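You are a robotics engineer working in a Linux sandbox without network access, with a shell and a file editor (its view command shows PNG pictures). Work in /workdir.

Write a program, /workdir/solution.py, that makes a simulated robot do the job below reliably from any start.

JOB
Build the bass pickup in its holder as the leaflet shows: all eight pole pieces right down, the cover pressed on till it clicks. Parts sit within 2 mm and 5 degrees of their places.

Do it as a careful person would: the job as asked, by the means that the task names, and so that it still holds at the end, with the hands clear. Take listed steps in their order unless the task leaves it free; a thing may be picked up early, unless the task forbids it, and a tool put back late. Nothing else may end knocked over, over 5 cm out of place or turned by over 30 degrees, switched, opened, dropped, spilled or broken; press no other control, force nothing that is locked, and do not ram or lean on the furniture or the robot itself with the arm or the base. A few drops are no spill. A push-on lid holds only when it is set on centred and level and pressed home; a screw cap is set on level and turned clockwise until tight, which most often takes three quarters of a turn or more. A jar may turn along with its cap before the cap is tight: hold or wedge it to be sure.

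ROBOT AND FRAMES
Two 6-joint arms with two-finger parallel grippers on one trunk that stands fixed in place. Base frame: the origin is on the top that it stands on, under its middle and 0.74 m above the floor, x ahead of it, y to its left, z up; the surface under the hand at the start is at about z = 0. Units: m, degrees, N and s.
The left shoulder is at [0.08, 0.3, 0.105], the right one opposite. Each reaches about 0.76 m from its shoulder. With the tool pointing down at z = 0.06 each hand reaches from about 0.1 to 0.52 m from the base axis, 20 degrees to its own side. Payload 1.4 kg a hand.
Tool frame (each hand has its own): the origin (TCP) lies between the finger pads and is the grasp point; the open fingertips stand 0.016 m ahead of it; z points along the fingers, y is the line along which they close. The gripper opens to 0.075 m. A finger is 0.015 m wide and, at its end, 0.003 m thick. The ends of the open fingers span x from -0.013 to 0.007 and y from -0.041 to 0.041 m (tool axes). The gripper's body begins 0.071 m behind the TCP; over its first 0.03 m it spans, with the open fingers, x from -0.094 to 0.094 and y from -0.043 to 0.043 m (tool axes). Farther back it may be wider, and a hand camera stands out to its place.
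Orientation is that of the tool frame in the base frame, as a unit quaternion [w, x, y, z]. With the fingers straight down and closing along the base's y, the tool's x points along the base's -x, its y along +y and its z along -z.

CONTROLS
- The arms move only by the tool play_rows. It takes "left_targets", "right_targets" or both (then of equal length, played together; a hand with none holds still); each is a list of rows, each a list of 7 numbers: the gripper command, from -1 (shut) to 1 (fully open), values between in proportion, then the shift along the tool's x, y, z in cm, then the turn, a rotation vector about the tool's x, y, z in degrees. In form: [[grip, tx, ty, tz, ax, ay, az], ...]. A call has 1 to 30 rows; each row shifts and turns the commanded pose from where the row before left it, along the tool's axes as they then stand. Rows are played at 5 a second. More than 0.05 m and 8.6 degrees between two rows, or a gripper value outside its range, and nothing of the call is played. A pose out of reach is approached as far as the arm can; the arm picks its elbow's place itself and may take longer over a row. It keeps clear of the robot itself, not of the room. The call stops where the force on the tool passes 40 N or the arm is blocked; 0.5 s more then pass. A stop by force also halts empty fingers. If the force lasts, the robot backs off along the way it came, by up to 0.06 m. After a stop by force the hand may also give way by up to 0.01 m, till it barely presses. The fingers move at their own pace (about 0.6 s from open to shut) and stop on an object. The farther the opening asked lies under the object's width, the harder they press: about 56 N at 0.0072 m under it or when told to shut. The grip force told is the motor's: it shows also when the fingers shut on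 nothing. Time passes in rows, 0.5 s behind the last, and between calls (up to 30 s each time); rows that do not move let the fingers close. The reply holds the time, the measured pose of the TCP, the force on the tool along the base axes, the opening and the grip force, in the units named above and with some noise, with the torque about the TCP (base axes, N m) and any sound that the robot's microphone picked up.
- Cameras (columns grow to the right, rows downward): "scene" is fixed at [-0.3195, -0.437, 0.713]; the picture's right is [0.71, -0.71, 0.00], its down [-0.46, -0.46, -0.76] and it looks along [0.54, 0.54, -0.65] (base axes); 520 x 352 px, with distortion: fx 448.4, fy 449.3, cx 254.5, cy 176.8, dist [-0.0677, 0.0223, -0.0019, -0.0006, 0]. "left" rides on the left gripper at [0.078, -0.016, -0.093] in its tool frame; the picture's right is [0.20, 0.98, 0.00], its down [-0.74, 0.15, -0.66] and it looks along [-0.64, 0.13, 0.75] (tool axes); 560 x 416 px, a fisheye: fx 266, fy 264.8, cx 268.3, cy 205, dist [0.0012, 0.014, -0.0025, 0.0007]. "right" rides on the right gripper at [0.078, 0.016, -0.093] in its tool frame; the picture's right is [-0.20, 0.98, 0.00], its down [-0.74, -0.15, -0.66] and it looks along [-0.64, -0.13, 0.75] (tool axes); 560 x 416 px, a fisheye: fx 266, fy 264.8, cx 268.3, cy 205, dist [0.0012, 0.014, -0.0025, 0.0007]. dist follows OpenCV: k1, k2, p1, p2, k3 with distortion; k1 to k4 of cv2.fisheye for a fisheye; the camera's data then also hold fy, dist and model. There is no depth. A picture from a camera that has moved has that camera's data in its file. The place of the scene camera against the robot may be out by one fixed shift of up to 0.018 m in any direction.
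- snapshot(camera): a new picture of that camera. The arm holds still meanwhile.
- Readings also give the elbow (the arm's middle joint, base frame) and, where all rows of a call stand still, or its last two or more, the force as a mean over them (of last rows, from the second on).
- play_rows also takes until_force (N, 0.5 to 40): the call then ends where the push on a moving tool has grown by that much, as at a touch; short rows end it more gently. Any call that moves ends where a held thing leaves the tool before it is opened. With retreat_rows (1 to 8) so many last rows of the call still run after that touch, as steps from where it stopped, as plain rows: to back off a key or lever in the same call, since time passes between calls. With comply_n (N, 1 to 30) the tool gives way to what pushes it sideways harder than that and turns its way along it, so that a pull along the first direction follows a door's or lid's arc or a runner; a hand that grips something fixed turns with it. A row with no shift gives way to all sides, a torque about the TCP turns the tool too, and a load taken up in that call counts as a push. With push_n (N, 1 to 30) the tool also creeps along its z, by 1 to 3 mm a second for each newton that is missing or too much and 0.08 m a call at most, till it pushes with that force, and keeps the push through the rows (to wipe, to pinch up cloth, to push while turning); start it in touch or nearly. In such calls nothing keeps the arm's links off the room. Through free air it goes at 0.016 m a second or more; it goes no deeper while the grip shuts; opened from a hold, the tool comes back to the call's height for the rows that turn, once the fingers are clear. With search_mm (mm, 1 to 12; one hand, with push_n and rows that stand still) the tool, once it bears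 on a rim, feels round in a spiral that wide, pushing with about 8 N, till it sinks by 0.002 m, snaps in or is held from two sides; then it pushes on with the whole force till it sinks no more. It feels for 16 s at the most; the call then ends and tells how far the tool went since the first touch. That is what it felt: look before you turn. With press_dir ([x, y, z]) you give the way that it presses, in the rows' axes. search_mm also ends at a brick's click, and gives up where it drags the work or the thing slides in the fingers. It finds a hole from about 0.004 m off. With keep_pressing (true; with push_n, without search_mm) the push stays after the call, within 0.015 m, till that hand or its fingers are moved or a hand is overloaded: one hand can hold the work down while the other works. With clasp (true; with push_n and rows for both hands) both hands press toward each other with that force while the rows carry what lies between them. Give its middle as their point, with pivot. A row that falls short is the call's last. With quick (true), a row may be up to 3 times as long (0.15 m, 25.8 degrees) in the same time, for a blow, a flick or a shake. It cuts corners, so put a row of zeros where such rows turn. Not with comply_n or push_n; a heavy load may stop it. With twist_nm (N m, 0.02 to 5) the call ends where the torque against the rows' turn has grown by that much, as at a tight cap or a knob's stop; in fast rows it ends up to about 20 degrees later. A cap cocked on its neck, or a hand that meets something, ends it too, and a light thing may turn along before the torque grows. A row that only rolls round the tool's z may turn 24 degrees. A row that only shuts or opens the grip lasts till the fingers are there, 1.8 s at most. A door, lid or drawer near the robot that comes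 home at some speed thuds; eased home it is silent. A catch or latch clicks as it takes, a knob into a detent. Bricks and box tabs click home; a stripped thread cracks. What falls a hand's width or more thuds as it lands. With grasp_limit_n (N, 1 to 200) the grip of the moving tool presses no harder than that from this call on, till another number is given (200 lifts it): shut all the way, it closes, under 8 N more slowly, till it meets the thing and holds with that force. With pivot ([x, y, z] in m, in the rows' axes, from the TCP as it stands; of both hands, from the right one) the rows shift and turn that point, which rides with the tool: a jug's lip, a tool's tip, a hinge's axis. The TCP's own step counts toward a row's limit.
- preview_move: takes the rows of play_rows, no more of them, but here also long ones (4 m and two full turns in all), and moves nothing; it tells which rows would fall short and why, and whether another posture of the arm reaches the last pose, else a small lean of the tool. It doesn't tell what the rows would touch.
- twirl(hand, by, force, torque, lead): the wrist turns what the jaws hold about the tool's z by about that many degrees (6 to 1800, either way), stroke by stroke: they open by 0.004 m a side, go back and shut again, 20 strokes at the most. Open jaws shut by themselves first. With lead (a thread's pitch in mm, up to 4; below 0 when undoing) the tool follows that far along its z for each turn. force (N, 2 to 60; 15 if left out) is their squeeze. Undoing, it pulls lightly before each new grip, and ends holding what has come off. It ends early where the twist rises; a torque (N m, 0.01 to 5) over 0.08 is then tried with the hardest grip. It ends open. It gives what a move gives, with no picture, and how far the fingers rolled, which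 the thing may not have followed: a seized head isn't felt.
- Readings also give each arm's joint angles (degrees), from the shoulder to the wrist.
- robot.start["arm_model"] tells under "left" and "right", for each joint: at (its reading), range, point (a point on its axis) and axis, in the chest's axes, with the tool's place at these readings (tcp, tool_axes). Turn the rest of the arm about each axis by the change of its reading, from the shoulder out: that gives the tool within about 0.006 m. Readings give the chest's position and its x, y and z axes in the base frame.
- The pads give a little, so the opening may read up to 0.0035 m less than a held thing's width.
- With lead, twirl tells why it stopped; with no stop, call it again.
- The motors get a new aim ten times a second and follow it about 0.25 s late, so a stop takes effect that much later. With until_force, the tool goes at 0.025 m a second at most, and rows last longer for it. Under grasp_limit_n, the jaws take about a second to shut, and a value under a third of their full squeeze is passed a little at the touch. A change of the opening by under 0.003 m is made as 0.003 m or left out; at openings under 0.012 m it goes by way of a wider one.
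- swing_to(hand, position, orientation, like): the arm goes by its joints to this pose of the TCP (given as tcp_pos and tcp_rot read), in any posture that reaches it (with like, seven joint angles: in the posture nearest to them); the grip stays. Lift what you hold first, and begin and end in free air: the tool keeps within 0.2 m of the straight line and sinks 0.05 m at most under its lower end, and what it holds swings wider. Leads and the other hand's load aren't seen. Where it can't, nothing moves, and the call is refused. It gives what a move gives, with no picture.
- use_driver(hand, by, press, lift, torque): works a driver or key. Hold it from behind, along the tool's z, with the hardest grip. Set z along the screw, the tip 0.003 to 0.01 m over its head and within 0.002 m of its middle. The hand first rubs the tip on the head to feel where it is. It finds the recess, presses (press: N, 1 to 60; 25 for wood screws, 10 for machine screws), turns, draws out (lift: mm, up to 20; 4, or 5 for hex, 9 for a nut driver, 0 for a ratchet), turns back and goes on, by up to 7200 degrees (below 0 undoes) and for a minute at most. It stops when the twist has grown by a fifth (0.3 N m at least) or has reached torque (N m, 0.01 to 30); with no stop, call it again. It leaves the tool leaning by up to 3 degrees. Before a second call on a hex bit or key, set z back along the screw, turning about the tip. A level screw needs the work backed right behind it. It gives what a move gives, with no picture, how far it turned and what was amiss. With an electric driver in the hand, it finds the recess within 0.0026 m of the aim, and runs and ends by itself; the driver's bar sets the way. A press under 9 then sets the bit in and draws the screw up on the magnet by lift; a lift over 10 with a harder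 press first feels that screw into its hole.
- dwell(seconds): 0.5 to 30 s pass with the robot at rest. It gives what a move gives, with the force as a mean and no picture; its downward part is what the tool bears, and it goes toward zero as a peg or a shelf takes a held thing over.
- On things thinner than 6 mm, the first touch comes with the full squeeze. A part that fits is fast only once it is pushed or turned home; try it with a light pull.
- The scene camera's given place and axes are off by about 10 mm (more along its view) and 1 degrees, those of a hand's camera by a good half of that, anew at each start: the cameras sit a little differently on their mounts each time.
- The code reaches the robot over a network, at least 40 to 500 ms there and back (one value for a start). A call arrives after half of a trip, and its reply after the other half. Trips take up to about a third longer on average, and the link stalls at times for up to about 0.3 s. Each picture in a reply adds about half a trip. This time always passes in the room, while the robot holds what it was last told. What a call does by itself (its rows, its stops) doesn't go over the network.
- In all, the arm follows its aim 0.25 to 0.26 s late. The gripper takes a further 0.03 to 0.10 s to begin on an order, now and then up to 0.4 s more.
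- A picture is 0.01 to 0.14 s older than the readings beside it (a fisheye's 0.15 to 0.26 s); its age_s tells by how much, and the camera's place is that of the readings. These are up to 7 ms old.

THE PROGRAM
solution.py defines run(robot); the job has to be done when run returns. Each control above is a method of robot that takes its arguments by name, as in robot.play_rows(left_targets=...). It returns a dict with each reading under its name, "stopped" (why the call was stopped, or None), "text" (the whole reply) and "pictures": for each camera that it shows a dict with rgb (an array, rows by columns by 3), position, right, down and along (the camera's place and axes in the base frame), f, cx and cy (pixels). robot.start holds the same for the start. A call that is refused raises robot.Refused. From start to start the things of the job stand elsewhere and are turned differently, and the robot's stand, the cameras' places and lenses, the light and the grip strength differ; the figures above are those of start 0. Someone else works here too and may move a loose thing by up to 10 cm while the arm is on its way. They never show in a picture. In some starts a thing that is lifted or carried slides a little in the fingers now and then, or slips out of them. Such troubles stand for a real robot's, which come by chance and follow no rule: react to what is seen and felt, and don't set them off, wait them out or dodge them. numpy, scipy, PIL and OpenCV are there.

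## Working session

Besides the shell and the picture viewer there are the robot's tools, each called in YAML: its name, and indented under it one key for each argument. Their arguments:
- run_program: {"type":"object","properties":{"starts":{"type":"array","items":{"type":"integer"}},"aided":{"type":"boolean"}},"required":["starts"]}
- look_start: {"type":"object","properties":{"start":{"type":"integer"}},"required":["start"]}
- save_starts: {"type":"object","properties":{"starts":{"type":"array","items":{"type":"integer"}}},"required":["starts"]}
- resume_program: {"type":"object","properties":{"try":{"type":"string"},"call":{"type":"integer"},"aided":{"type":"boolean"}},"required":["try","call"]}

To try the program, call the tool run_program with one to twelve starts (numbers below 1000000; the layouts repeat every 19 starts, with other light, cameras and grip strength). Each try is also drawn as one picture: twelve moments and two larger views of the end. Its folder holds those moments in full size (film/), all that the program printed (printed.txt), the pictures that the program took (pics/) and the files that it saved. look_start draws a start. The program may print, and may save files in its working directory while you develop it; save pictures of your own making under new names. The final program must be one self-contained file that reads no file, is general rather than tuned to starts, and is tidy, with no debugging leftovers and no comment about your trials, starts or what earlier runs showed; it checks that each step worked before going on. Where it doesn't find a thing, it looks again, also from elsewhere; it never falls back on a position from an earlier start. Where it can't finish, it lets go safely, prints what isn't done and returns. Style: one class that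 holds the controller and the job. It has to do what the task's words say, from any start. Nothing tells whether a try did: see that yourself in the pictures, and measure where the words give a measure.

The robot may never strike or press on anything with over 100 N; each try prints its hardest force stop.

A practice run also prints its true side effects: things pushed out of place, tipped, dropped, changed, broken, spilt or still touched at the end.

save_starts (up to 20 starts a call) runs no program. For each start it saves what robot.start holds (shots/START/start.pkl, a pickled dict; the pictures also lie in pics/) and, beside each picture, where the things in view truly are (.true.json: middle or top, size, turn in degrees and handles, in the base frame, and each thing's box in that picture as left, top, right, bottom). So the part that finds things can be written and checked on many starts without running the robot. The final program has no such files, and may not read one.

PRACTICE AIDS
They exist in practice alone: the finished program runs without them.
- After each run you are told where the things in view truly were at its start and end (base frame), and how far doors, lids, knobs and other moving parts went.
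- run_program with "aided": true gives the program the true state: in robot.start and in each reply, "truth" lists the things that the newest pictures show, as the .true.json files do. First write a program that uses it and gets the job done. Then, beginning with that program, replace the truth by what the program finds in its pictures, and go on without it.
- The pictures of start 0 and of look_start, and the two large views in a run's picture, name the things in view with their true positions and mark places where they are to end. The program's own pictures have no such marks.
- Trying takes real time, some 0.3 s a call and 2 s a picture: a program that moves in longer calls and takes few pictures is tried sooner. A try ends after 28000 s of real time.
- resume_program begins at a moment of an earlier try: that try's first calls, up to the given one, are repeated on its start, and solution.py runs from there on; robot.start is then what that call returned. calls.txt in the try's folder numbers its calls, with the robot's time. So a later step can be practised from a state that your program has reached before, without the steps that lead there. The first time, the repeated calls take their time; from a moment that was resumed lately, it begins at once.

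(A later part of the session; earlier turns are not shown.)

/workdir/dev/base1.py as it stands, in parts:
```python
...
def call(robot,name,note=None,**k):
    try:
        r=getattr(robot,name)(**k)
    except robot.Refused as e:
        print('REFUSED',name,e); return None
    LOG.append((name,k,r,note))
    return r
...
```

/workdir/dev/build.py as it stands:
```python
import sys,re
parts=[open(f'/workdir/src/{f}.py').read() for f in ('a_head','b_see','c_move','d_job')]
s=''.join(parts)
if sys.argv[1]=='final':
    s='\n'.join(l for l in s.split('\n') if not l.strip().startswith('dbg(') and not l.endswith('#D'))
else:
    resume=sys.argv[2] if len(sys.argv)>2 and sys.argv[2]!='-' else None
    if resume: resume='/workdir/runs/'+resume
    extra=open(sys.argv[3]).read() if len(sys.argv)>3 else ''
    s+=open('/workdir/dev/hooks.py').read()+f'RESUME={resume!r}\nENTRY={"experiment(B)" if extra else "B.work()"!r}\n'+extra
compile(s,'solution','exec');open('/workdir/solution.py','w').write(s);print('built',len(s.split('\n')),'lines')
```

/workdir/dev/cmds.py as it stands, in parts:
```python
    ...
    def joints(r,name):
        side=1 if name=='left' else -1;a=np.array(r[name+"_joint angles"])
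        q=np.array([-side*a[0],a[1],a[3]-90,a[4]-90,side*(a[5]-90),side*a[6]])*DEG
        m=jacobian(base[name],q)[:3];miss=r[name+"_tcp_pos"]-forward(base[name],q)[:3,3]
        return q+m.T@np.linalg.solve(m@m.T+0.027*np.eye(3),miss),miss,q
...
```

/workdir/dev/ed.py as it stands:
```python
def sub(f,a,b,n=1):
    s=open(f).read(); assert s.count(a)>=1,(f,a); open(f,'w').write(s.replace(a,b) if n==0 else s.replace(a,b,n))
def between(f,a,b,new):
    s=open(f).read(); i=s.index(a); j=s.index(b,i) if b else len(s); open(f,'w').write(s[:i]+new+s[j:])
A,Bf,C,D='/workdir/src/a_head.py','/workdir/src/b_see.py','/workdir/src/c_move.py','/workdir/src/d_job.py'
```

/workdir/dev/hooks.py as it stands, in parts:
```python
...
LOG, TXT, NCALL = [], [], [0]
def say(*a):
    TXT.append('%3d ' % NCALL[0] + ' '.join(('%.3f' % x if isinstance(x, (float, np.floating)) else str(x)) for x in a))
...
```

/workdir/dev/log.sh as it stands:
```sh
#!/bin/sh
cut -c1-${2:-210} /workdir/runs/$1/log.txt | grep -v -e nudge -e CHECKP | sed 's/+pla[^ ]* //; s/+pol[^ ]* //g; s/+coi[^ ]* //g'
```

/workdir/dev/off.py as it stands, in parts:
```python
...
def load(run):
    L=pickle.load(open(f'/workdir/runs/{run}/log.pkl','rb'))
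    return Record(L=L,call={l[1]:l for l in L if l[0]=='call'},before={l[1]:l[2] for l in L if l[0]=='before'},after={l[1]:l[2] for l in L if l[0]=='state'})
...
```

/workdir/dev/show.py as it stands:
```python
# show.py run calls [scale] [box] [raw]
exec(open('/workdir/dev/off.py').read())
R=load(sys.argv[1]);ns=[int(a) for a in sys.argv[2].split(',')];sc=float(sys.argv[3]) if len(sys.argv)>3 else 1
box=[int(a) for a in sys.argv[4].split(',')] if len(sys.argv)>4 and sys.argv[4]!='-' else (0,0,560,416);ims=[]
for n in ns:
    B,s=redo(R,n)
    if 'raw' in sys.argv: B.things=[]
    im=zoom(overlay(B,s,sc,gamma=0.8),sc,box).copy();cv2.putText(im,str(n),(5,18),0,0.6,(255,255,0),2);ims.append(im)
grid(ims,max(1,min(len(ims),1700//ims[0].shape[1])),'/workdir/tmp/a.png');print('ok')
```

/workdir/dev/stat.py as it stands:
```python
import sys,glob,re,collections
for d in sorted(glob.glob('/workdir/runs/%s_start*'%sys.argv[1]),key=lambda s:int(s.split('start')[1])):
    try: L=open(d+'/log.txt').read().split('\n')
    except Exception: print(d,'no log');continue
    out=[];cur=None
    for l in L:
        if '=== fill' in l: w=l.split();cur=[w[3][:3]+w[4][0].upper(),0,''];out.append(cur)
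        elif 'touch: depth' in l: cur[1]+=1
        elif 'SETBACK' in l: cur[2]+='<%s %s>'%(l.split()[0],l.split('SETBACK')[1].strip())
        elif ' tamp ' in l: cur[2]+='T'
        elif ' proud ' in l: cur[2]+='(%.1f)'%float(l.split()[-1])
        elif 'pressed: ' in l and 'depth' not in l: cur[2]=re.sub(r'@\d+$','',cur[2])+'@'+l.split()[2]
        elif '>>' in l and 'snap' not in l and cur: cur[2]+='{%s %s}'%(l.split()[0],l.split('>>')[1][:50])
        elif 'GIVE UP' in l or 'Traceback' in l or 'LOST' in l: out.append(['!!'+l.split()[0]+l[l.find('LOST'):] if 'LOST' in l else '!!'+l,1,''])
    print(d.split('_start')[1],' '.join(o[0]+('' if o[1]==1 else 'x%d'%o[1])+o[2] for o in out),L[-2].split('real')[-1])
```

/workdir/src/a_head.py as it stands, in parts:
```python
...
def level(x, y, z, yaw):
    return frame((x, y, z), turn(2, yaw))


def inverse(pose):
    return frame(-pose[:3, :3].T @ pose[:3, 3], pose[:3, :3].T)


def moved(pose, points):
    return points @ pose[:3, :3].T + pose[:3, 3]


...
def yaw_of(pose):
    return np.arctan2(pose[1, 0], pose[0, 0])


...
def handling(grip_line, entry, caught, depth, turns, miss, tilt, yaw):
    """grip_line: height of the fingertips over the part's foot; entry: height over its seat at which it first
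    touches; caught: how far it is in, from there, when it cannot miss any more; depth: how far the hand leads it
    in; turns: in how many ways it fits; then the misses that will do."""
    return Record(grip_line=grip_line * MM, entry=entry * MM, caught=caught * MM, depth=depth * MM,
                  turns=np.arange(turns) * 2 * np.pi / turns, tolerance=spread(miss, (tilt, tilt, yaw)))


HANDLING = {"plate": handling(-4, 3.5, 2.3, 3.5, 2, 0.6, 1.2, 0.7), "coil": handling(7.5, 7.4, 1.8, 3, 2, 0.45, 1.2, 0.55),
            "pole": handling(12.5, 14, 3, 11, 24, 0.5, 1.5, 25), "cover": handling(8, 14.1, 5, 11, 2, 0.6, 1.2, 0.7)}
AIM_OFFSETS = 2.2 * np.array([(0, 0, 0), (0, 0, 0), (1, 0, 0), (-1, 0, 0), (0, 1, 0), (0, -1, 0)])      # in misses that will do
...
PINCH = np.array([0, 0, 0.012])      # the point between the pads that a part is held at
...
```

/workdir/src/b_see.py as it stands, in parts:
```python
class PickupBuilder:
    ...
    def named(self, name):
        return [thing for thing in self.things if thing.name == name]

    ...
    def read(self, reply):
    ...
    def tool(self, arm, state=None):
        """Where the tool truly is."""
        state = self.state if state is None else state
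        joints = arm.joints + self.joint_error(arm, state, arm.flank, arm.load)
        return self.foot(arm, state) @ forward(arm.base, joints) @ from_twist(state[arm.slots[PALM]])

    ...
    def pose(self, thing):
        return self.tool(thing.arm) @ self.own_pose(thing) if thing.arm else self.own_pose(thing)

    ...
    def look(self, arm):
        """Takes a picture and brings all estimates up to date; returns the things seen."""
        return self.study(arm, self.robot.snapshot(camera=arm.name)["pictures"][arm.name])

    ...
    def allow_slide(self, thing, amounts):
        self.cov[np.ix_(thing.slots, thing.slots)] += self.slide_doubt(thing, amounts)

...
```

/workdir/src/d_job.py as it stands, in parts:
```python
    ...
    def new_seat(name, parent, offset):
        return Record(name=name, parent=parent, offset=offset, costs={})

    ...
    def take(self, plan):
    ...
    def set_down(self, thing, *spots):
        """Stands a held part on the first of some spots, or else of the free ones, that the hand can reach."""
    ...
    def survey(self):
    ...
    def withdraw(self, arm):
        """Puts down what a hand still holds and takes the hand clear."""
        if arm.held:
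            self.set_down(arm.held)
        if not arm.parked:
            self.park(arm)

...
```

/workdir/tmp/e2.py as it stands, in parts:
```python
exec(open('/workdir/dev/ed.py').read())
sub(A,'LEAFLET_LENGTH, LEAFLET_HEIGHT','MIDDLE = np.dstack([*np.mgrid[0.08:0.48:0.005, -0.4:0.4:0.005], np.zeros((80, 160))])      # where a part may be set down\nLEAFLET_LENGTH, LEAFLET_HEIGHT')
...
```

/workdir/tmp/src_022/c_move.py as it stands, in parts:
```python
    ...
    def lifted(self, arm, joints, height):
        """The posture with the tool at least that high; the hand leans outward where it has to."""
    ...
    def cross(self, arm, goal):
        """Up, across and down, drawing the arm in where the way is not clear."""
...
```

run_program:
  starts: [43,53,54,55,56,57,58,59,60,61,62,63]
  aided: true

```text
start 43: the program ran to its end; ended at 569 s after 276 calls; force stops 0; side effects: none; picture: runs/024_start43/film.png
truly, at the start (base frame, m): pickup baseplate middle [0.299, 0.353, 0.023], turned -93.0 degrees; pickup coil middle [0.152, 0.275, 0.007], turned -107.0 degrees; pickup coil middle [0.422, 0.183, 0.007], turned -92.0 degrees; pole piece middle [0.32, -0.035, 0.015], turned -99.0 degrees; pole piece middle [0.315, -0.07, 0.015], turned -99.0 degrees; pole piece middle [0.309, -0.106, 0.015], turned -99.0 degrees; pole piece middle [0.303, -0.141, 0.015], turned -99.0 degrees; pickup cover middle [0.441, -0.077, 0.009], turned -85.0 degrees; plate rest middle [0.299, 0.353, 0.009], turned -93.0 degrees; pole block middle [0.29, -0.084, 0.006], turned -99.0 degrees; leaflet middle [0.602, 0.016, 0.133], turned -92.0 degrees
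truly, at the end (base frame, m): pickup baseplate middle [0.312, 0.125, 0.027], turned 90.0 degrees; pickup coil middle [0.323, 0.124, 0.032], turned 90.0 degrees; pickup coil middle [0.299, 0.124, 0.032], turned -90.0 degrees; pole piece middle [0.299, 0.153, 0.036], turned -173.0 degrees; pole piece middle [0.299, 0.095, 0.036], turned -32.0 degrees; pole piece middle [0.299, 0.114, 0.036], turned 78.0 degrees; pole piece middle [0.323, 0.115, 0.036], turned -166.0 degrees; pole piece middle [0.299, 0.134, 0.036], turned -57.0 degrees; pole piece middle [0.323, 0.152, 0.036], turned -34.0 degrees; pole piece middle [0.323, 0.096, 0.036], turned -94.0 degrees; pole piece middle [0.323, 0.134, 0.036], turned -40.0 degrees; pickup cover middle [0.312, 0.125, 0.034], turned -90.0 degrees; plate rest middle [0.299, 0.353, 0.009], turned -93.0 degrees; pole block middle [0.291, -0.087, 0.006], turned -100.0 degrees
Going on after a setback: a coil had to be moved nearer first.
Done: all parts are seated and the cover has clicked.

start 53: the program ran to its end; ended at 622 s after 295 calls; force stops 0; side effects: none; picture: runs/024_start53/film.png
truly, at the start (base frame, m): pickup baseplate middle [0.198, 0.173, 0.023], turned -125.0 degrees; pickup coil middle [0.41, -0.073, 0.007], turned 41.0 degrees; pickup coil middle [0.423, 0.055, 0.007], turned 102.0 degrees; pole piece middle [0.108, -0.053, 0.011], turned 76.0 degrees; pole piece middle [0.158, -0.169, 0.011], turned 49.0 degrees; pole piece middle [0.135, -0.079, 0.011], turned -179.0 degrees; pole piece middle [0.224, -0.248, 0.011], turned 64.0 degrees; pole piece middle [0.319, -0.126, 0.015], turned -90.0 degrees; pole piece middle [0.319, -0.162, 0.015], turned -90.0 degrees;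 pole piece middle [0.319, -0.198, 0.015], turned -90.0 degrees; pole piece middle [0.319, -0.234, 0.015], turned -90.0 degrees; pickup cover middle [0.396, -0.224, 0.009], turned -91.0 degrees; pole block middle [0.297, -0.18, 0.006], turned -90.0 degrees; plate rest middle [0.198, 0.173, 0.009], turned -125.0 degrees; leaflet middle [0.624, -0.035, 0.133], turned -93.0 degrees
truly, at the end (base frame, m): pickup baseplate middle [0.312, 0.025, 0.027], turned -90.0 degrees; pickup coil middle [0.324, 0.024, 0.032], turned 90.0 degrees; pickup coil middle [0.3, 0.024, 0.032], turned 90.0 degrees; pole piece middle [0.3, -0.004, 0.036], turned -11.0 degrees; pole piece middle [0.3, 0.015, 0.036], turned 124.0 degrees; pole piece middle [0.3, 0.034, 0.036], turned 133.0 degrees; pole piece middle [0.3, 0.053, 0.036], turned 160.0 degrees; pole piece middle [0.324, 0.053, 0.036], turned -33.0 degrees; pole piece middle [0.324, 0.015, 0.036], turned -121.0 degrees; pole piece middle [0.324, 0.034, 0.036], turned -103.0 degrees; pole piece middle [0.324, -0.004, 0.036], turned -107.0 degrees; pickup cover middle [0.312, 0.025, 0.034], turned -90.0 degrees; plate rest middle [0.198, 0.173, 0.009], turned -125.0 degrees; pole block middle [0.301, -0.178, 0.006], turned -89.0 degrees
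Done: all parts are seated and the cover has clicked.

start 54: the program ran to its end; ended at 535 s after 280 calls; force stops 0; side effects: none; picture: runs/024_start54/film.png
truly, at the start (base frame, m): pickup baseplate middle [0.228, 0.225, 0.023], turned -69.0 degrees; pickup coil middle [0.178, 0.088, 0.007], turned -131.0 degrees; pickup coil middle [0.363, 0.173, 0.007], turned 114.0 degrees; pole piece middle [0.172, -0.074, 0.011], turned -33.0 degrees; pole piece middle [0.251, -0.172, 0.011], turned 18.0 degrees; pole piece middle [0.068, -0.149, 0.011], turned 145.0 degrees; pole piece middle [0.215, -0.145, 0.011], turned 17.0 degrees; pole piece middle [0.39, 0.003, 0.011], turned 38.0 degrees; pole piece middle [0.319, -0.162, 0.015], turned -90.0 degrees; pole piece middle [0.376, -0.208, 0.011], turned 154.0 degrees; pole piece middle [0.319, -0.234, 0.015], turned -90.0 degrees; pickup cover middle [0.409, -0.123, 0.009], turned -78.0 degrees; pole block middle [0.297, -0.18, 0.006], turned -90.0 degrees; plate rest middle [0.228, 0.225, 0.009], turned -69.0 degrees; leaflet middle [0.593, 0.037, 0.133], turned -98.0 degrees
truly, at the end (base frame, m): pickup baseplate middle [0.312, 0.025, 0.027], turned -90.0 degrees; pickup coil middle [0.324, 0.024, 0.032], turned -90.0 degrees; pickup coil middle [0.299, 0.024, 0.032], turned 90.0 degrees; pole piece middle [0.299, 0.053, 0.036], turned 42.0 degrees; pole piece middle [0.324, 0.053, 0.036], turned 109.0 degrees; pole piece middle [0.299, -0.004, 0.036], turned -29.0 degrees; pole piece middle [0.324, 0.015, 0.036], turned -32.0 degrees; pole piece middle [0.299, 0.015, 0.036], turned -169.0 degrees; pole piece middle [0.324, -0.004, 0.036], turned -102.0 degrees; pickup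 cover middle [0.312, 0.025, 0.034], turned -90.0 degrees; plate rest middle [0.229, 0.225, 0.009], turned -69.0 degrees; pole block middle [0.3, -0.18, 0.006], turned -90.0 degrees
Going on after a setback: the plate is gone.
Done: all parts are seated and the cover has clicked.

start 55: the program ran to its end; ended at 658 s after 280 calls; force stops 0; side effects: none; picture: runs/024_start55/film.png
truly, at the start (base frame, m): pickup baseplate middle [0.319, 0.36, 0.023], turned -124.0 degrees; pickup coil middle [0.411, 0.143, 0.007], turned -28.0 degrees; pickup coil middle [0.447, 0.209, 0.007], turned -6.0 degrees; pole piece middle [0.147, 0.02, 0.011], turned -32.0 degrees; pole piece middle [0.152, -0.077, 0.011], turned 79.0 degrees; pole piece middle [0.122, -0.045, 0.011], turned 74.0 degrees; pole piece middle [0.107, -0.156, 0.011], turned 174.0 degrees; pole piece middle [0.291, -0.035, 0.015], turned -85.0 degrees; pole piece middle [0.377, -0.082, 0.011], turned -171.0 degrees; pole piece middle [0.42, -0.122, 0.011], turned 153.0 degrees; pole piece middle [0.179, -0.127, 0.011], turned -168.0 degrees; pickup cover middle [0.444, 0.0, 0.009], turned -62.0 degrees; plate rest middle [0.319, 0.36, 0.009], turned -124.0 degrees; leaflet middle [0.618, 0.158, 0.133], turned -88.0 degrees; pole block middle [0.273, -0.091, 0.006], turned -85.0 degrees
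truly, at the end (base frame, m): pickup baseplate middle [0.312, 0.125, 0.027], turned 90.0 degrees; pole piece middle [0.3, 0.154, 0.036], turned 32.0 degrees; pole piece middle [0.3, 0.097, 0.036], turned 96.0 degrees; pole piece middle [0.3, 0.116, 0.036], turned 150.0 degrees; pole piece middle [0.324, 0.116, 0.036], turned -140.0 degrees; pole piece middle [0.324, 0.154, 0.036], turned -37.0 degrees; pole piece middle [0.324, 0.097, 0.036], turned -111.0 degrees; pole piece middle [0.324, 0.135, 0.036], turned -148.0 degrees; pole piece middle [0.3, 0.135, 0.036], turned -152.0 degrees; pickup cover middle [0.312, 0.125, 0.034], turned -90.0 degrees; plate rest middle [0.32, 0.36, 0.009], turned -124.0 degrees; pole block middle [0.273, -0.092, 0.006], turned -86.0 degrees
Going on after a setback: the fingers did not get round the pole.
Going on after a setback: the fingers did not get round the pole.
Done: all parts are seated and the cover has clicked.

start 56: the program ran to its end; ended at 620 s after 299 calls; force stops 0; side effects: none; picture: runs/024_start56/film.png
truly, at the start (base frame, m): pickup baseplate middle [0.166, 0.064, 0.023], turned -110.0 degrees; pickup coil middle [0.425, -0.012, 0.007], turned 169.0 degrees; pickup coil middle [0.391, 0.101, 0.007], turned 73.0 degrees; pole piece middle [0.153, -0.171, 0.011], turned 7.0 degrees; pole piece middle [0.177, -0.243, 0.011], turned -168.0 degrees; pole piece middle [0.115, -0.216, 0.011], turned -27.0 degrees; pole piece middle [0.205, -0.393, 0.011], turned -25.0 degrees; pole piece middle [0.319, -0.226, 0.015], turned -90.0 degrees; pole piece middle [0.319, -0.262, 0.015], turned -90.0 degrees; pole piece middle [0.319, -0.298, 0.015], turned -90.0 degrees; pole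 piece middle [0.417, -0.362, 0.011], turned 16.0 degrees; pickup cover middle [0.428, -0.256, 0.009], turned -12.0 degrees; pole block middle [0.297, -0.28, 0.006], turned -90.0 degrees; leaflet middle [0.599, -0.14, 0.133], turned -89.0 degrees; plate rest middle [0.166, 0.064, 0.009], turned -110.0 degrees
truly, at the end (base frame, m): pickup baseplate middle [0.312, -0.075, 0.027], turned -90.0 degrees; pickup coil middle [0.299, -0.076, 0.032], turned -90.0 degrees; pickup coil middle [0.323, -0.076, 0.032], turned 90.0 degrees; pole piece middle [0.299, -0.085, 0.036], turned 67.0 degrees; pole piece middle [0.323, -0.104, 0.036], turned -148.0 degrees; pole piece middle [0.299, -0.104, 0.036], turned -13.0 degrees; pole piece middle [0.323, -0.085, 0.036], turned -112.0 degrees; pole piece middle [0.323, -0.066, 0.036], turned -87.0 degrees; pole piece middle [0.323, -0.047, 0.036], turned -89.0 degrees; pickup cover middle [0.312, -0.075, 0.034], turned 90.0 degrees; pole block middle [0.301, -0.279, 0.006], turned -90.0 degrees; plate rest middle [0.166, 0.064, 0.009], turned -110.0 degrees; leaflet middle [0.599, -0.14, 0.133], turned -89.0 degrees
Done: all parts are seated and the cover has clicked.

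start 57: the program ran to its end; ended at 615 s after 306 calls; force stops 0; side effects: none; picture: runs/024_start57/film.png
truly, at the start (base frame, m): pickup baseplate middle [0.235, 0.295, 0.023], turned -91.0 degrees; pickup coil middle [0.364, 0.169, 0.007], turned 85.0 degrees; pickup coil middle [0.108, 0.126, 0.007], turned -102.0 degrees; pole piece middle [0.372, 0.062, 0.011], turned 72.0 degrees; pole piece middle [0.25, -0.128, 0.015], turned -88.0 degrees; pole piece middle [0.355, -0.028, 0.011], turned 70.0 degrees; pole piece middle [0.253, -0.2, 0.015], turned -88.0 degrees; pickup cover middle [0.361, -0.147, 0.009], turned -93.0 degrees; plate rest middle [0.235, 0.295, 0.009], turned -91.0 degrees; pole block middle [0.229, -0.147, 0.006], turned -88.0 degrees; leaflet middle [0.515, -0.021, 0.133], turned -88.0 degrees
truly, at the end (base frame, m): pickup baseplate middle [0.262, 0.075, 0.027], turned -90.0 degrees; pickup coil middle [0.273, 0.074, 0.032], turned 90.0 degrees; pickup coil middle [0.249, 0.074, 0.032], turned -90.0 degrees; pole piece middle [0.249, 0.065, 0.036], turned 151.0 degrees; pole piece middle [0.249, 0.103, 0.036], turned 2.0 degrees; pole piece middle [0.273, 0.046, 0.036], turned 126.0 degrees; pole piece middle [0.249, 0.046, 0.036], turned 89.0 degrees; pole piece middle [0.273, 0.065, 0.036], turned -37.0 degrees; pole piece middle [0.249, 0.084, 0.036], turned 53.0 degrees; pole piece middle [0.273, 0.103, 0.036], turned 13.0 degrees; pickup cover middle [0.262, 0.075, 0.034], turned -90.0 degrees; plate rest middle [0.235, 0.295, 0.009], turned -91.0 degrees; pole block middle [0.232, -0.143, 0.006], turned -87.0 degrees
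Going on after a setback: the pole does not go in.
Done: all parts are seated and the cover has clicked.

start 58: the program ran to its end; ended at 631 s after 264 calls; force stops 0; side effects: none; picture: runs/024_start58/film.png
truly, at the start (base frame, m): pickup baseplate middle [0.191, 0.207, 0.023], turned -102.0 degrees; pickup coil middle [0.397, 0.042, 0.007], turned -100.0 degrees; pickup coil middle [0.392, 0.258, 0.007], turned -175.0 degrees; pole piece middle [0.22, 0.082, 0.011], turned -113.0 degrees; pole piece middle [0.067, -0.026, 0.011], turned 3.0 degrees; pole piece middle [0.245, -0.145, 0.015], turned -79.0 degrees; pole piece middle [0.387, -0.259, 0.011], turned 53.0 degrees; pole piece middle [0.274, -0.065, 0.015], turned -79.0 degrees; pole piece middle [0.281, -0.101, 0.015], turned -79.0 degrees; pole piece middle [0.288, -0.136, 0.015], turned -79.0 degrees; pole piece middle [0.275, -0.252, 0.011], turned -150.0 degrees; pickup cover middle [0.415, -0.157, 0.009], turned -92.0 degrees; leaflet middle [0.605, 0.152, 0.133], turned -92.0 degrees; pole block middle [0.263, -0.123, 0.006], turned -79.0 degrees; plate rest middle [0.191, 0.207, 0.009], turned -102.0 degrees
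truly, at the end (base frame, m): pickup baseplate middle [0.312, 0.075, 0.027], turned -90.0 degrees; pickup coil middle [0.323, 0.074, 0.032], turned -90.0 degrees; pickup coil middle [0.299, 0.074, 0.032], turned 90.0 degrees; pole piece middle [0.299, 0.065, 0.036], turned -51.0 degrees; pole piece middle [0.299, 0.103, 0.036], turned -101.0 degrees; pole piece middle [0.299, 0.084, 0.036], turned 128.0 degrees; pole piece middle [0.323, 0.103, 0.036], turned -18.0 degrees; pole piece middle [0.323, 0.084, 0.036], turned -31.0 degrees; pole piece middle [0.323, 0.065, 0.036], turned -19.0 degrees; pole piece middle [0.299, 0.046, 0.036], turned -70.0 degrees; pickup cover middle [0.312, 0.075, 0.034], turned -90.0 degrees; plate rest middle [0.191, 0.207, 0.009], turned -102.0 degrees; pole block middle [0.267, -0.122, 0.006], turned -79.0 degrees; leaflet middle [0.605, 0.152, 0.133], turned -92.0 degrees
Done: all parts are seated and the cover has clicked.

start 59: the program ran to its end; ended at 477 s after 244 calls; force stops 0; side effects: none; picture: runs/024_start59/film.png
truly, at the start (base frame, m): pickup baseplate middle [0.197, 0.218, 0.023], turned -112.0 degrees; pickup coil middle [0.4, 0.178, 0.007], turned -46.0 degrees; pickup coil middle [0.416, 0.016, 0.007], turned -92.0 degrees; pole piece middle [0.211, -0.093, 0.011], turned 28.0 degrees; pole piece middle [0.173, -0.027, 0.011], turned -35.0 degrees; pole piece middle [0.208, -0.207, 0.011], turned 153.0 degrees; pole piece middle [0.319, -0.319, 0.011], turned -43.0 degrees; pole piece middle [0.319, -0.126, 0.015], turned -90.0 degrees; pole piece middle [0.319, -0.162, 0.015], turned -90.0 degrees; pole piece middle [0.368, -0.23, 0.011], turned -91.0 degrees; pole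 piece middle [0.235, -0.174, 0.011], turned 82.0 degrees; pickup cover middle [0.418, -0.189, 0.009], turned -93.0 degrees; pole block middle [0.297, -0.18, 0.006], turned -90.0 degrees; plate rest middle [0.197, 0.218, 0.009], turned -112.0 degrees; leaflet middle [0.599, -0.06, 0.133], turned -81.0 degrees
truly, at the end (base frame, m): pickup baseplate middle [0.312, 0.025, 0.027], turned -90.0 degrees; pickup coil middle [0.299, 0.025, 0.032], turned -90.0 degrees; pickup coil middle [0.323, 0.024, 0.032], turned -90.0 degrees; pole piece middle [0.299, 0.015, 0.036], turned 43.0 degrees; pole piece middle [0.299, 0.053, 0.036], turned 39.0 degrees; pole piece middle [0.323, 0.053, 0.036], turned -32.0 degrees; pole piece middle [0.323, 0.015, 0.036], turned -33.0 degrees; pole piece middle [0.323, 0.034, 0.036], turned -98.0 degrees; pole piece middle [0.299, 0.034, 0.036], turned 123.0 degrees; pickup cover middle [0.312, 0.025, 0.034], turned -90.0 degrees; plate rest middle [0.197, 0.218, 0.009], turned -112.0 degrees; pole block middle [0.298, -0.178, 0.006], turned -90.0 degrees
Done: all parts are seated and the cover has clicked.

start 60: the program ran to its end; ended at 584 s after 283 calls; force stops 0; side effects: none; picture: runs/024_start60/film.png
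truly, at the start (base frame, m): pickup baseplate middle [0.184, 0.355, 0.023], turned -81.0 degrees; pickup coil middle [0.443, 0.218, 0.007], turned -90.0 degrees; pickup coil middle [0.181, 0.186, 0.007], turned 19.0 degrees; pole piece middle [0.299, 0.115, 0.011], turned -152.0 degrees; pole piece middle [0.187, 0.131, 0.011], turned 52.0 degrees; pole piece middle [0.223, 0.009, 0.011], turned -146.0 degrees; pole piece middle [0.087, 0.006, 0.011], turned -166.0 degrees; pole piece middle [0.227, 0.139, 0.011], turned 63.0 degrees; pole piece middle [0.319, 0.038, 0.015], turned -90.0 degrees; pole piece middle [0.46, 0.099, 0.011], turned -80.0 degrees; pole piece middle [0.319, -0.034, 0.015], turned -90.0 degrees; pickup cover middle [0.44, 0.001, 0.009], turned -109.0 degrees; leaflet middle [0.606, 0.161, 0.133], turned -89.0 degrees; plate rest middle [0.184, 0.355, 0.009], turned -81.0 degrees; pole block middle [0.297, 0.02, 0.006], turned -90.0 degrees
truly, at the end (base frame, m): pickup baseplate middle [0.312, 0.225, 0.027], turned 90.0 degrees; pole piece middle [0.299, 0.197, 0.036], turned -85.0 degrees; pole piece middle [0.299, 0.216, 0.036], turned 100.0 degrees; pole piece middle [0.299, 0.235, 0.036], turned -79.0 degrees; pole piece middle [0.323, 0.235, 0.036], turned -77.0 degrees; pole piece middle [0.3, 0.254, 0.036], turned 112.0 degrees; pole piece middle [0.324, 0.254, 0.036], turned -47.0 degrees; pole piece middle [0.323, 0.216, 0.036], turned -5.0 degrees; pole piece middle [0.323, 0.197, 0.036], turned -24.0 degrees; pickup cover middle [0.312, 0.225, 0.034], turned -91.0 degrees; plate rest middle [0.184, 0.355, 0.009], turned -81.0 degrees; pole block middle [0.298, 0.019, 0.006], turned -90.0 degrees; leaflet middle [0.606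, 0.161, 0.133], turned -89.0 degrees
Going on after a setback: the fingers did not get round the cover.
Done: all parts are seated and the cover has clicked.

start 61: the program ran to its end; ended at 573 s after 259 calls; force stops 0; side effects: none; picture: runs/024_start61/film.png
truly, at the start (base frame, m): pickup baseplate middle [0.222, 0.286, 0.023], turned -77.0 degrees; pickup coil middle [0.237, 0.459, 0.007], turned -146.0 degrees; pickup coil middle [0.427, 0.184, 0.007], turned -26.0 degrees; pole piece middle [0.233, 0.01, 0.011], turned 36.0 degrees; pole piece middle [0.33, 0.013, 0.011], turned 47.0 degrees; pole piece middle [0.271, -0.114, 0.015], turned -104.0 degrees; pole piece middle [0.129, -0.147, 0.011], turned -74.0 degrees; pole piece middle [0.33, -0.055, 0.015], turned -104.0 degrees; pole piece middle [0.322, -0.09, 0.015], turned -104.0 degrees; pole piece middle [0.313, -0.125, 0.015], turned -104.0 degrees; pole piece middle [0.305, -0.16, 0.015], turned -104.0 degrees; pickup cover middle [0.409, -0.041, 0.009], turned -81.0 degrees; leaflet middle [0.602, 0.234, 0.133], turned -91.0 degrees; plate rest middle [0.222, 0.286, 0.009], turned -77.0 degrees; pole block middle [0.296, -0.102, 0.006], turned -104.0 degrees
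truly, at the end (base frame, m): pickup baseplate middle [0.312, 0.125, 0.027], turned -90.0 degrees; pole piece middle [0.299, 0.154, 0.036], turned 96.0 degrees; pole piece middle [0.3, 0.116, 0.036], turned 104.0 degrees; pole piece middle [0.323, 0.154, 0.036], turned -44.0 degrees; pole piece middle [0.299, 0.097, 0.036], turned -87.0 degrees; pole piece middle [0.299, 0.135, 0.036], turned -101.0 degrees; pole piece middle [0.324, 0.116, 0.036], turned -40.0 degrees; pole piece middle [0.323, 0.097, 0.036], turned -47.0 degrees; pole piece middle [0.324, 0.135, 0.036], turned -103.0 degrees; pickup cover middle [0.312, 0.125, 0.034], turned -90.0 degrees; plate rest middle [0.222, 0.286, 0.009], turned -77.0 degrees; pole block middle [0.296, -0.105, 0.006], turned -104.0 degrees; leaflet middle [0.602, 0.234, 0.133], turned -91.0 degrees
Done: all parts are seated and the cover has clicked.

start 62: the program ran to its end; ended at 196 s after 74 calls; force stops 0; side effects: none; picture: runs/024_start62/film.png
truly, at the start (base frame, m): pickup baseplate middle [0.299, 0.353, 0.023], turned -93.0 degrees; pickup coil middle [0.152, 0.275, 0.007], turned -107.0 degrees; pickup coil middle [0.422, 0.183, 0.007], turned -92.0 degrees; pole piece middle [0.32, -0.035, 0.015], turned -99.0 degrees; pole piece middle [0.315, -0.07, 0.015], turned -99.0 degrees; pole piece middle [0.309, -0.106, 0.015], turned -99.0 degrees; pole piece middle [0.303, -0.141, 0.015], turned -99.0 degrees; pickup cover middle [0.441, -0.077, 0.009], turned -85.0 degrees; plate rest middle [0.299, 0.353, 0.009], turned -93.0 degrees; pole block middle [0.29, -0.084, 0.006], turned -99.0 degrees; leaflet middle [0.602, 0.016, 0.133], turned -92.0 degrees
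truly, at the end (base frame, m): pickup baseplate middle [0.31, 0.237, 0.011], turned 173.0 degrees; pickup coil middle [0.152, 0.275, 0.007], turned -107.0 degrees; pickup coil middle [0.422, 0.183, 0.007], turned -92.0 degrees; pole piece middle [0.303, -0.141, 0.015], turned -99.0 degrees; pickup cover middle [0.441, -0.077, 0.009], turned -85.0 degrees; plate rest middle [0.299, 0.353, 0.009], turned -93.0 degrees; pole block middle [0.29, -0.084, 0.006], turned -99.0 degrees
Going on after a setback: a part slipped out of the fingers.
Giving up: no plate was found within reach. Not done: 1 x plate, 2 x coil, 8 x pole, 1 x cover, the cover's click.

start 63: the program ran to its end; ended at 545 s after 262 calls; force stops 0; side effects: none; picture: runs/024_start63/film.png
truly, at the start (base frame, m): pickup baseplate middle [0.198, 0.212, 0.023], turned -82.0 degrees; pickup coil middle [0.152, 0.052, 0.007], turned 23.0 degrees; pickup coil middle [0.401, 0.152, 0.007], turned 3.0 degrees; pole piece middle [0.207, -0.109, 0.011], turned 25.0 degrees; pole piece middle [0.17, -0.176, 0.011], turned 133.0 degrees; pole piece middle [0.269, -0.222, 0.015], turned -94.0 degrees; pole piece middle [0.329, -0.319, 0.011], turned 96.0 degrees; pole piece middle [0.317, -0.153, 0.015], turned -94.0 degrees; pole piece middle [0.44, -0.044, 0.011], turned -12.0 degrees; pole piece middle [0.326, -0.102, 0.011], turned 60.0 degrees; pole piece middle [0.31, -0.261, 0.015], turned -94.0 degrees; pickup cover middle [0.42, -0.142, 0.009], turned -93.0 degrees; pole block middle [0.292, -0.205, 0.006], turned -94.0 degrees; plate rest middle [0.198, 0.212, 0.009], turned -82.0 degrees; leaflet middle [0.605, 0.027, 0.133], turned -85.0 degrees
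truly, at the end (base frame, m): pickup baseplate middle [0.312, 0.025, 0.027], turned -90.0 degrees; pickup coil middle [0.324, 0.024, 0.032], turned 90.0 degrees; pickup coil middle [0.3, 0.024, 0.032], turned -90.0 degrees; pole piece middle [0.299, -0.004, 0.036], turned -15.0 degrees; pole piece middle [0.299, 0.053, 0.036], turned -169.0 degrees; pole piece middle [0.324, -0.004, 0.036], turned -107.0 degrees; pole piece middle [0.299, 0.034, 0.036], turned 105.0 degrees; pole piece middle [0.323, 0.053, 0.036], turned -33.0 degrees; pole piece middle [0.299, 0.015, 0.036], turned 92.0 degrees; pole piece middle [0.324, 0.015, 0.036], turned -5.0 degrees; pickup cover middle [0.312, 0.025, 0.034], turned -90.0 degrees; plate rest middle [0.198, 0.212, 0.009], turned -82.0 degrees; pole block middle [0.295, -0.204, 0.006], turned -93.0 degrees
Done: all parts are seated and the cover has clicked.
```

```bash
cd /workdir; python3 dev/stat.py 024; grep "slide allowed" runs/024*/log.txt | cut -c1-130; dev/log.sh 024_start62 200 | awk '$1>=19 && $1<=45'
```

```text
43 plaL coiL coiLx0<80 a coil had to be moved nearer first> coiL polL polL polL polL polL polL polL polL covR@25  858.620 cpu 36.879 pics 58
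53 plaL coiL coiR polRT(-0.7) polR polR polRT(-0.7) polR polR polR polRT(-1.0) covR@21  900.321 cpu 33.136 pics 59
54 plaLx0<21 the plate is gone> plaL coiL coiL polLT(0.2) polR polR polR polR polR polR polR covR@21  827.301 cpu 32.389 pics 59
55 plaL coiL coiL polL polL polL polL polL polL polLx0<200 the fingers did not get round the pole> polR polRx0<229 the fingers did not get round the pole> polR covL@25  920.302 cpu 31.801 pics 58
56 plaR coiR coiL polRT(-0.2) polR polR polR polR polR polR polRx2 covR@21  922.496 cpu 31.163 pics 58
57 plaL coiL coiL polL polL polL polL polR polR polRx6<237 the pole does not go in> polL polR covR@21  984.752 cpu 35.662 pics 65
58 plaL coiL coiL polL polLT(0.4) polR polRT(0.6) polL polR polR polR covR@25  958.831 cpu 33.462 pics 58
59 plaL coiL coiL polL polR polR polR polR polR polR polR covR@21  740.504 cpu 30.567 pics 56
60 plaL coiL coiL polL polL polL polL polLT(0.3) polL polL polL covLx0<260 the fingers did not get round the cover> covL@21  836.999 cpu 37.336 pics 63
61 plaL coiL coiL polLT(-0.4) !!84LOST ['pole'] polLT(-0.2) polL polL polL polL polL polL !!235LOST ['pole'] covL@21  845.566 cpu 35.428 pics 58
62 plaLx0{28  stopped in row 27 (left hand): the held thing lef}<29 a part slipped out of the fingers> !! 73 GIVE UP no plate was found within reach  230.343 cpu 16.232 pics 29
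63 plaL coiL coiL polR polR polR polRT(-0.2) polR polR polR polR covR@17  825.406 cpu 30.119 pics 57
runs/024_start43/log.txt:238 slide allowed pole 18.850 [ 0.03 -0.06 -0.22  0.01  3.   -0.  ]
runs/024_start56/log.txt:110 slide allowed pole 120.418 [-1.39  0.13 -2.45 -0.13  4.48 -0.01]
runs/024_start56/log.txt:173 slide allowed pole 2.463 [ 0.39 -0.08 -0.85  0.08  0.34  0.  ]
runs/024_start56/log.txt:250 slide allowed pole 10.909 [-0.17 -0.02  0.93  0.03  2.18 -0.  ]
runs/024_start56/log.txt:253 slide allowed pole 16.378 [ 1.26 -0.14 -1.76 -0.07 -1.56 -0.  ]
runs/024_start57/log.txt:222 slide allowed pole 27.866 [-3.64  0.47 -1.93 -0.07  8.43 -0.01]
runs/024_start58/log.txt: 86 slide allowed pole 46.092 [ 0.5  -0.22 -5.38  0.11  0.7  -0.  ]
runs/024_start58/log.txt:131 slide allowed pole 0.993 [ 0.38 -0.09 -0.56  0.07 -0.06 -0.  ]
runs/024_start60/log.txt: 97 slide allowed pole 6.679 [-1.02 -0.08  0.56  0.05  1.61 -0.  ]
 19    look left  
 19 survey ['cover', 'pole', 'block', 'pole', 'pole', 'pole', 'pole', 'holder', 'pole', 'plate', 'coil', 'coil', 'pole']
 19 === fill plate left lean 5.000 cost 1.129 [0.3  0.35 0.02] [0.31 0.13 0.02]
 22    look left  
 23      settle 0 [ 0.84  0.88 -0.01 -0.    0.13  0.18] h 11.4
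 24      settle 1 [ 0.51  0.81 -0.01  0.07  0.12 -0.67] h 11.5
 25      lower 0.876
 25 lowered, left 0.876
 26 in hand [ 0.69  0.35 -0.89  0.28 -0.08 -0.72] opening 0.053
 28    >> stopped in row 27 (left hand): the held thing left the tool; the commanded pose is now the measured one
 28    STOP stopped in row 27 (left hand): the held thing left the tool; the commanded pose is now the measured one
 29 SETBACK a part slipped out of the fingers
 31    look left  
 34    look left  
 36    look left  
 38    look left  
 40    look left  
 42    look left  
 44    look left  
```

View /workdir/runs/024_start62/film.png

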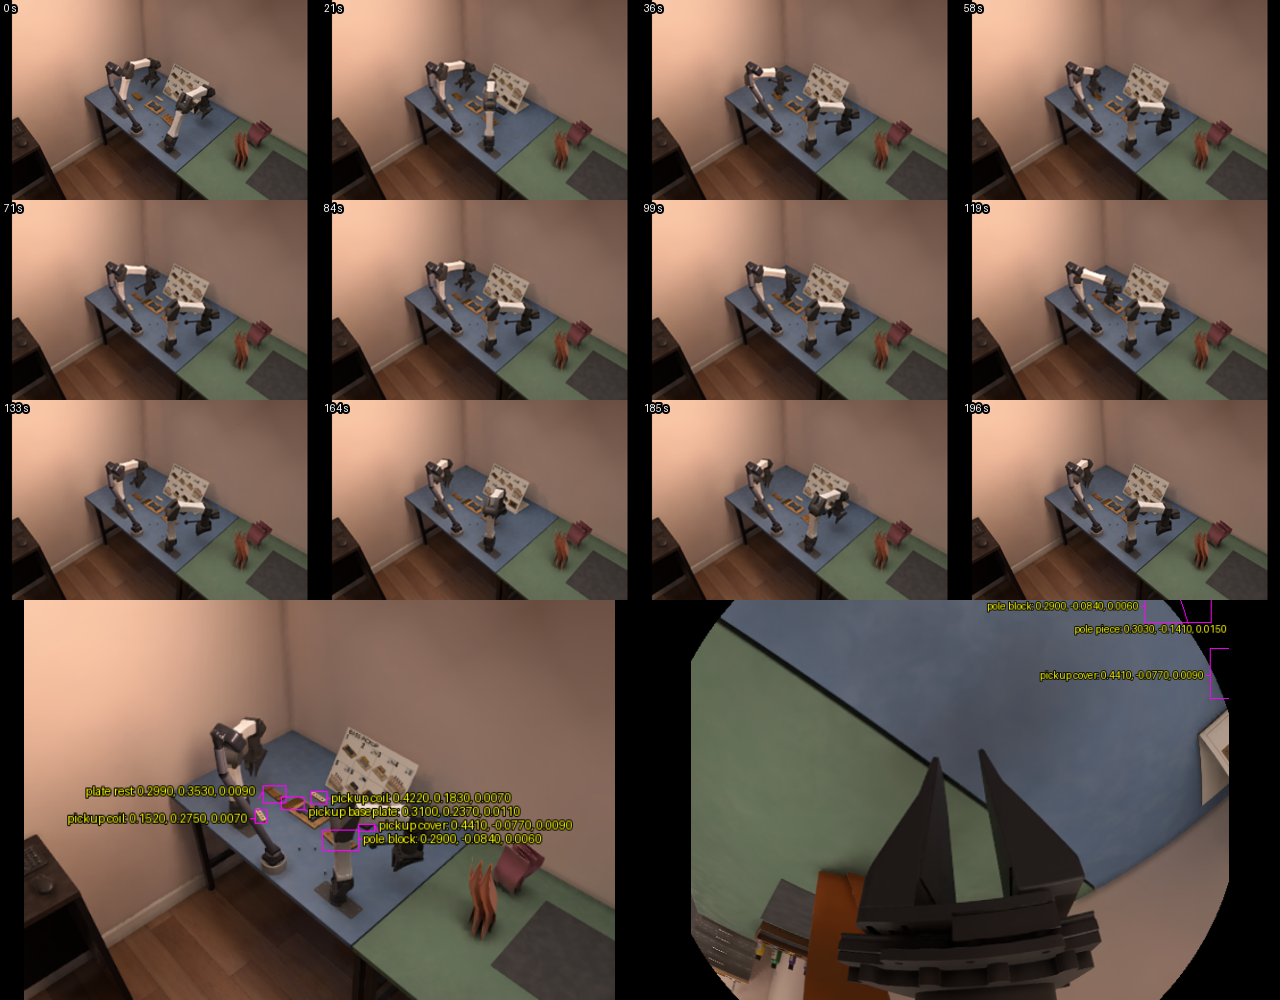

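```bash
cd /workdir && python3 dev/show.py 024_start62 31,34,36 1.0 - raw; python3 - <<'E'
exec(open('/workdir/dev/off.py').read())
R=load('024_start62')
for n in (26,27,28,29,31):
    r=R.call[n][4];print(n,R.call[n][2],r.get('left_tcp_pos'),r.get('time_s'),[(u['centre'],u['tilt'],u['foot_top_z']) for u in r.get('truth') or [] if 'baseplate' in u['name']])
print(R.call[28][4]['text'][:200]);print([u for u in R.call[31][4]['truth'] if 'baseplate' in u['name']])
E
```

```text
ok
26 play_rows [0.3009, 0.3482, 0.0315] 62.6 [([0.299, 0.353, 0.023], 0, [0.018, 0.028])]
27 play_rows [0.3047, 0.3496, 0.0454] 64.6 [([0.303, 0.355, 0.037], 4, [0.03, 0.045])]
28 play_rows [0.3093, 0.2284, 0.0986] 71.1 [([0.31, 0.237, 0.011], 12, [0.0, 0.023])]
29 swing_to [0.3094, 0.2285, 0.0986] 71.8 [([0.31, 0.237, 0.011], 12, [0.0, 0.023])]
31 snapshot None None [([0.31, 0.237, 0.011], 12, [0.0, 0.023])]
time_s: 71.1
left_tcp_pos: [0.3093, 0.2284, 0.0986]
left_tcp_rot: [0.01, 0.181, 0.983, -0.027]
left_contact_force: [0.1, -0.2, -0.4]
left_moment: [0.01, 0.0, 0.02]
left_gripper_width: 0.0125
left_gras
[{'name': 'pickup baseplate', 'centre': [0.31, 0.237, 0.011], 'size': [0.098, 0.054, 0.01], 'yaw': 173.0, 'tilt': 12, 'foot_top_z': [0.0, 0.023]}]
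```

View /workdir/tmp/a.png

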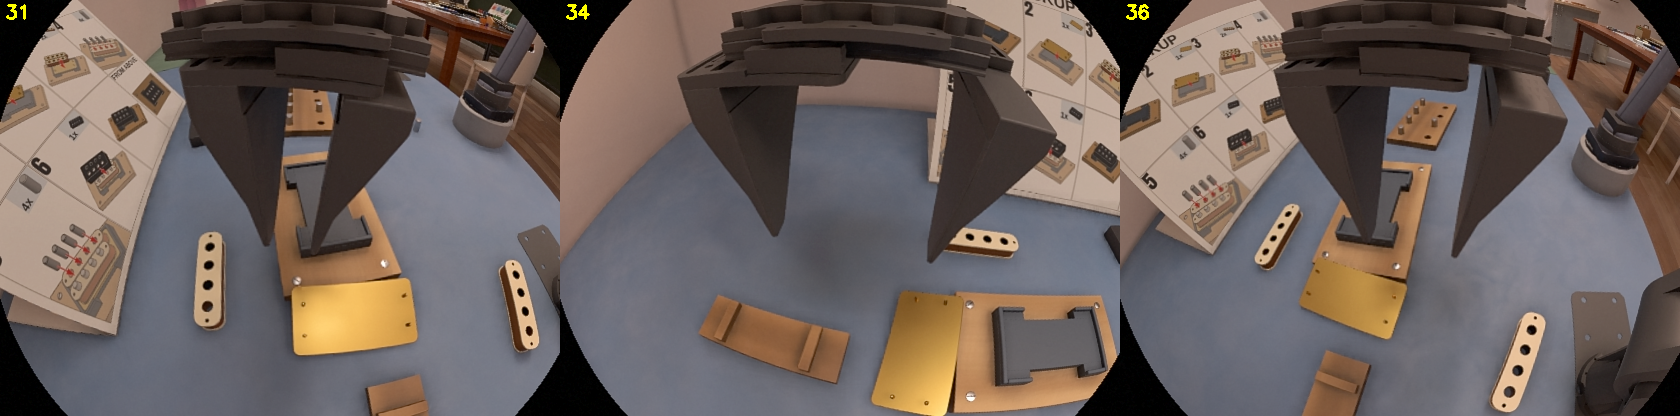

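```bash
cd /workdir && cat > tmp/e3.py <<'E'
exec(open('/workdir/dev/ed.py').read())
sub(A,'"plate": handling(-4, ','"plate": handling(-7, ')
sub(A,'"pole": handling(12.5, 14, 3, 11,','"pole": handling(9.5, 14, 3, 8,')
sub(A,'"cover": handling(8, ','"cover": handling(4.5, ')
E
python3 tmp/e3.py; cat > tmp/x3.py <<'E'

def experiment(B):
    B.survey()
    key={'pole':'pole piece','coil':'coil','plate':'baseplate','cover':'cover'}
    def rel(arm,name):
        r=[l for l in LOG if l[0]=='call'][-1][4];T=B.tool(arm);c=[u for u in r.get('truth') or [] if key[name] in u['name']]
        if not c: return np.full(4,np.nan)
        u=min(c,key=lambda u:np.linalg.norm(u['centre']-moved(T,PINCH)));return np.r_[moved(inverse(T),np.array(u['centre']))*1000,u['tilt']]
    for name in ['cover','coil','pole','pole','coil','cover','pole','pole','coil','cover','pole','pole','coil','cover']:
        try:
            plans=[]
            for t in B.named(name):
                P=B.pose(t)
                if P[2,3]<0.002:
                    p=B.plan(t,[B.new_seat(name,None,level(*P[:2,3],0,yaw_of(P)))])
                    if p: plans.append(p)
            if not plans: continue
            plan=min(plans,key=lambda p:p.cost);arm=plan.arm;thing=plan.thing
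            B.take(plan);B.failed_grips.clear()
            n=NCALL[0];r=[l for l in LOG if l[0]=='call'][-2][4];q=arm.joints.copy()
            a=rel(arm,name);out=[a]
            for k in range(2):
                B.cross(arm,B.lifted(arm,q+np.array([-0.3*arm.side*(1 if abs(q[0])<0.6 else -1),0,0,0,0,0,]),0.095));B.cross(arm,q);out.append(rel(arm,name))
            say('CARRY',name,*[o-(a if i else a*(1,1,1,0)) for i,o in enumerate(out)])
            B.allow_slide(thing,(0.5,0.5,0.5));B.look(arm)
            B.set_down(thing,plan.seat)
        except InterruptedError as e:
            r=[l for l in LOG if l[0]=='call'][-1][4]
            say('CARRY',name,'SETBACK',e,'tool z',B.tool(arm)[2,3],rel(arm,name))
            B.failed_grips.clear()
            if arm.held: B.set_down(arm.held)
    for arm in B.arms: B.withdraw(arm)
E
python3 dev/build.py dev - tmp/x3.py
```

```text
built 1792 lines
```

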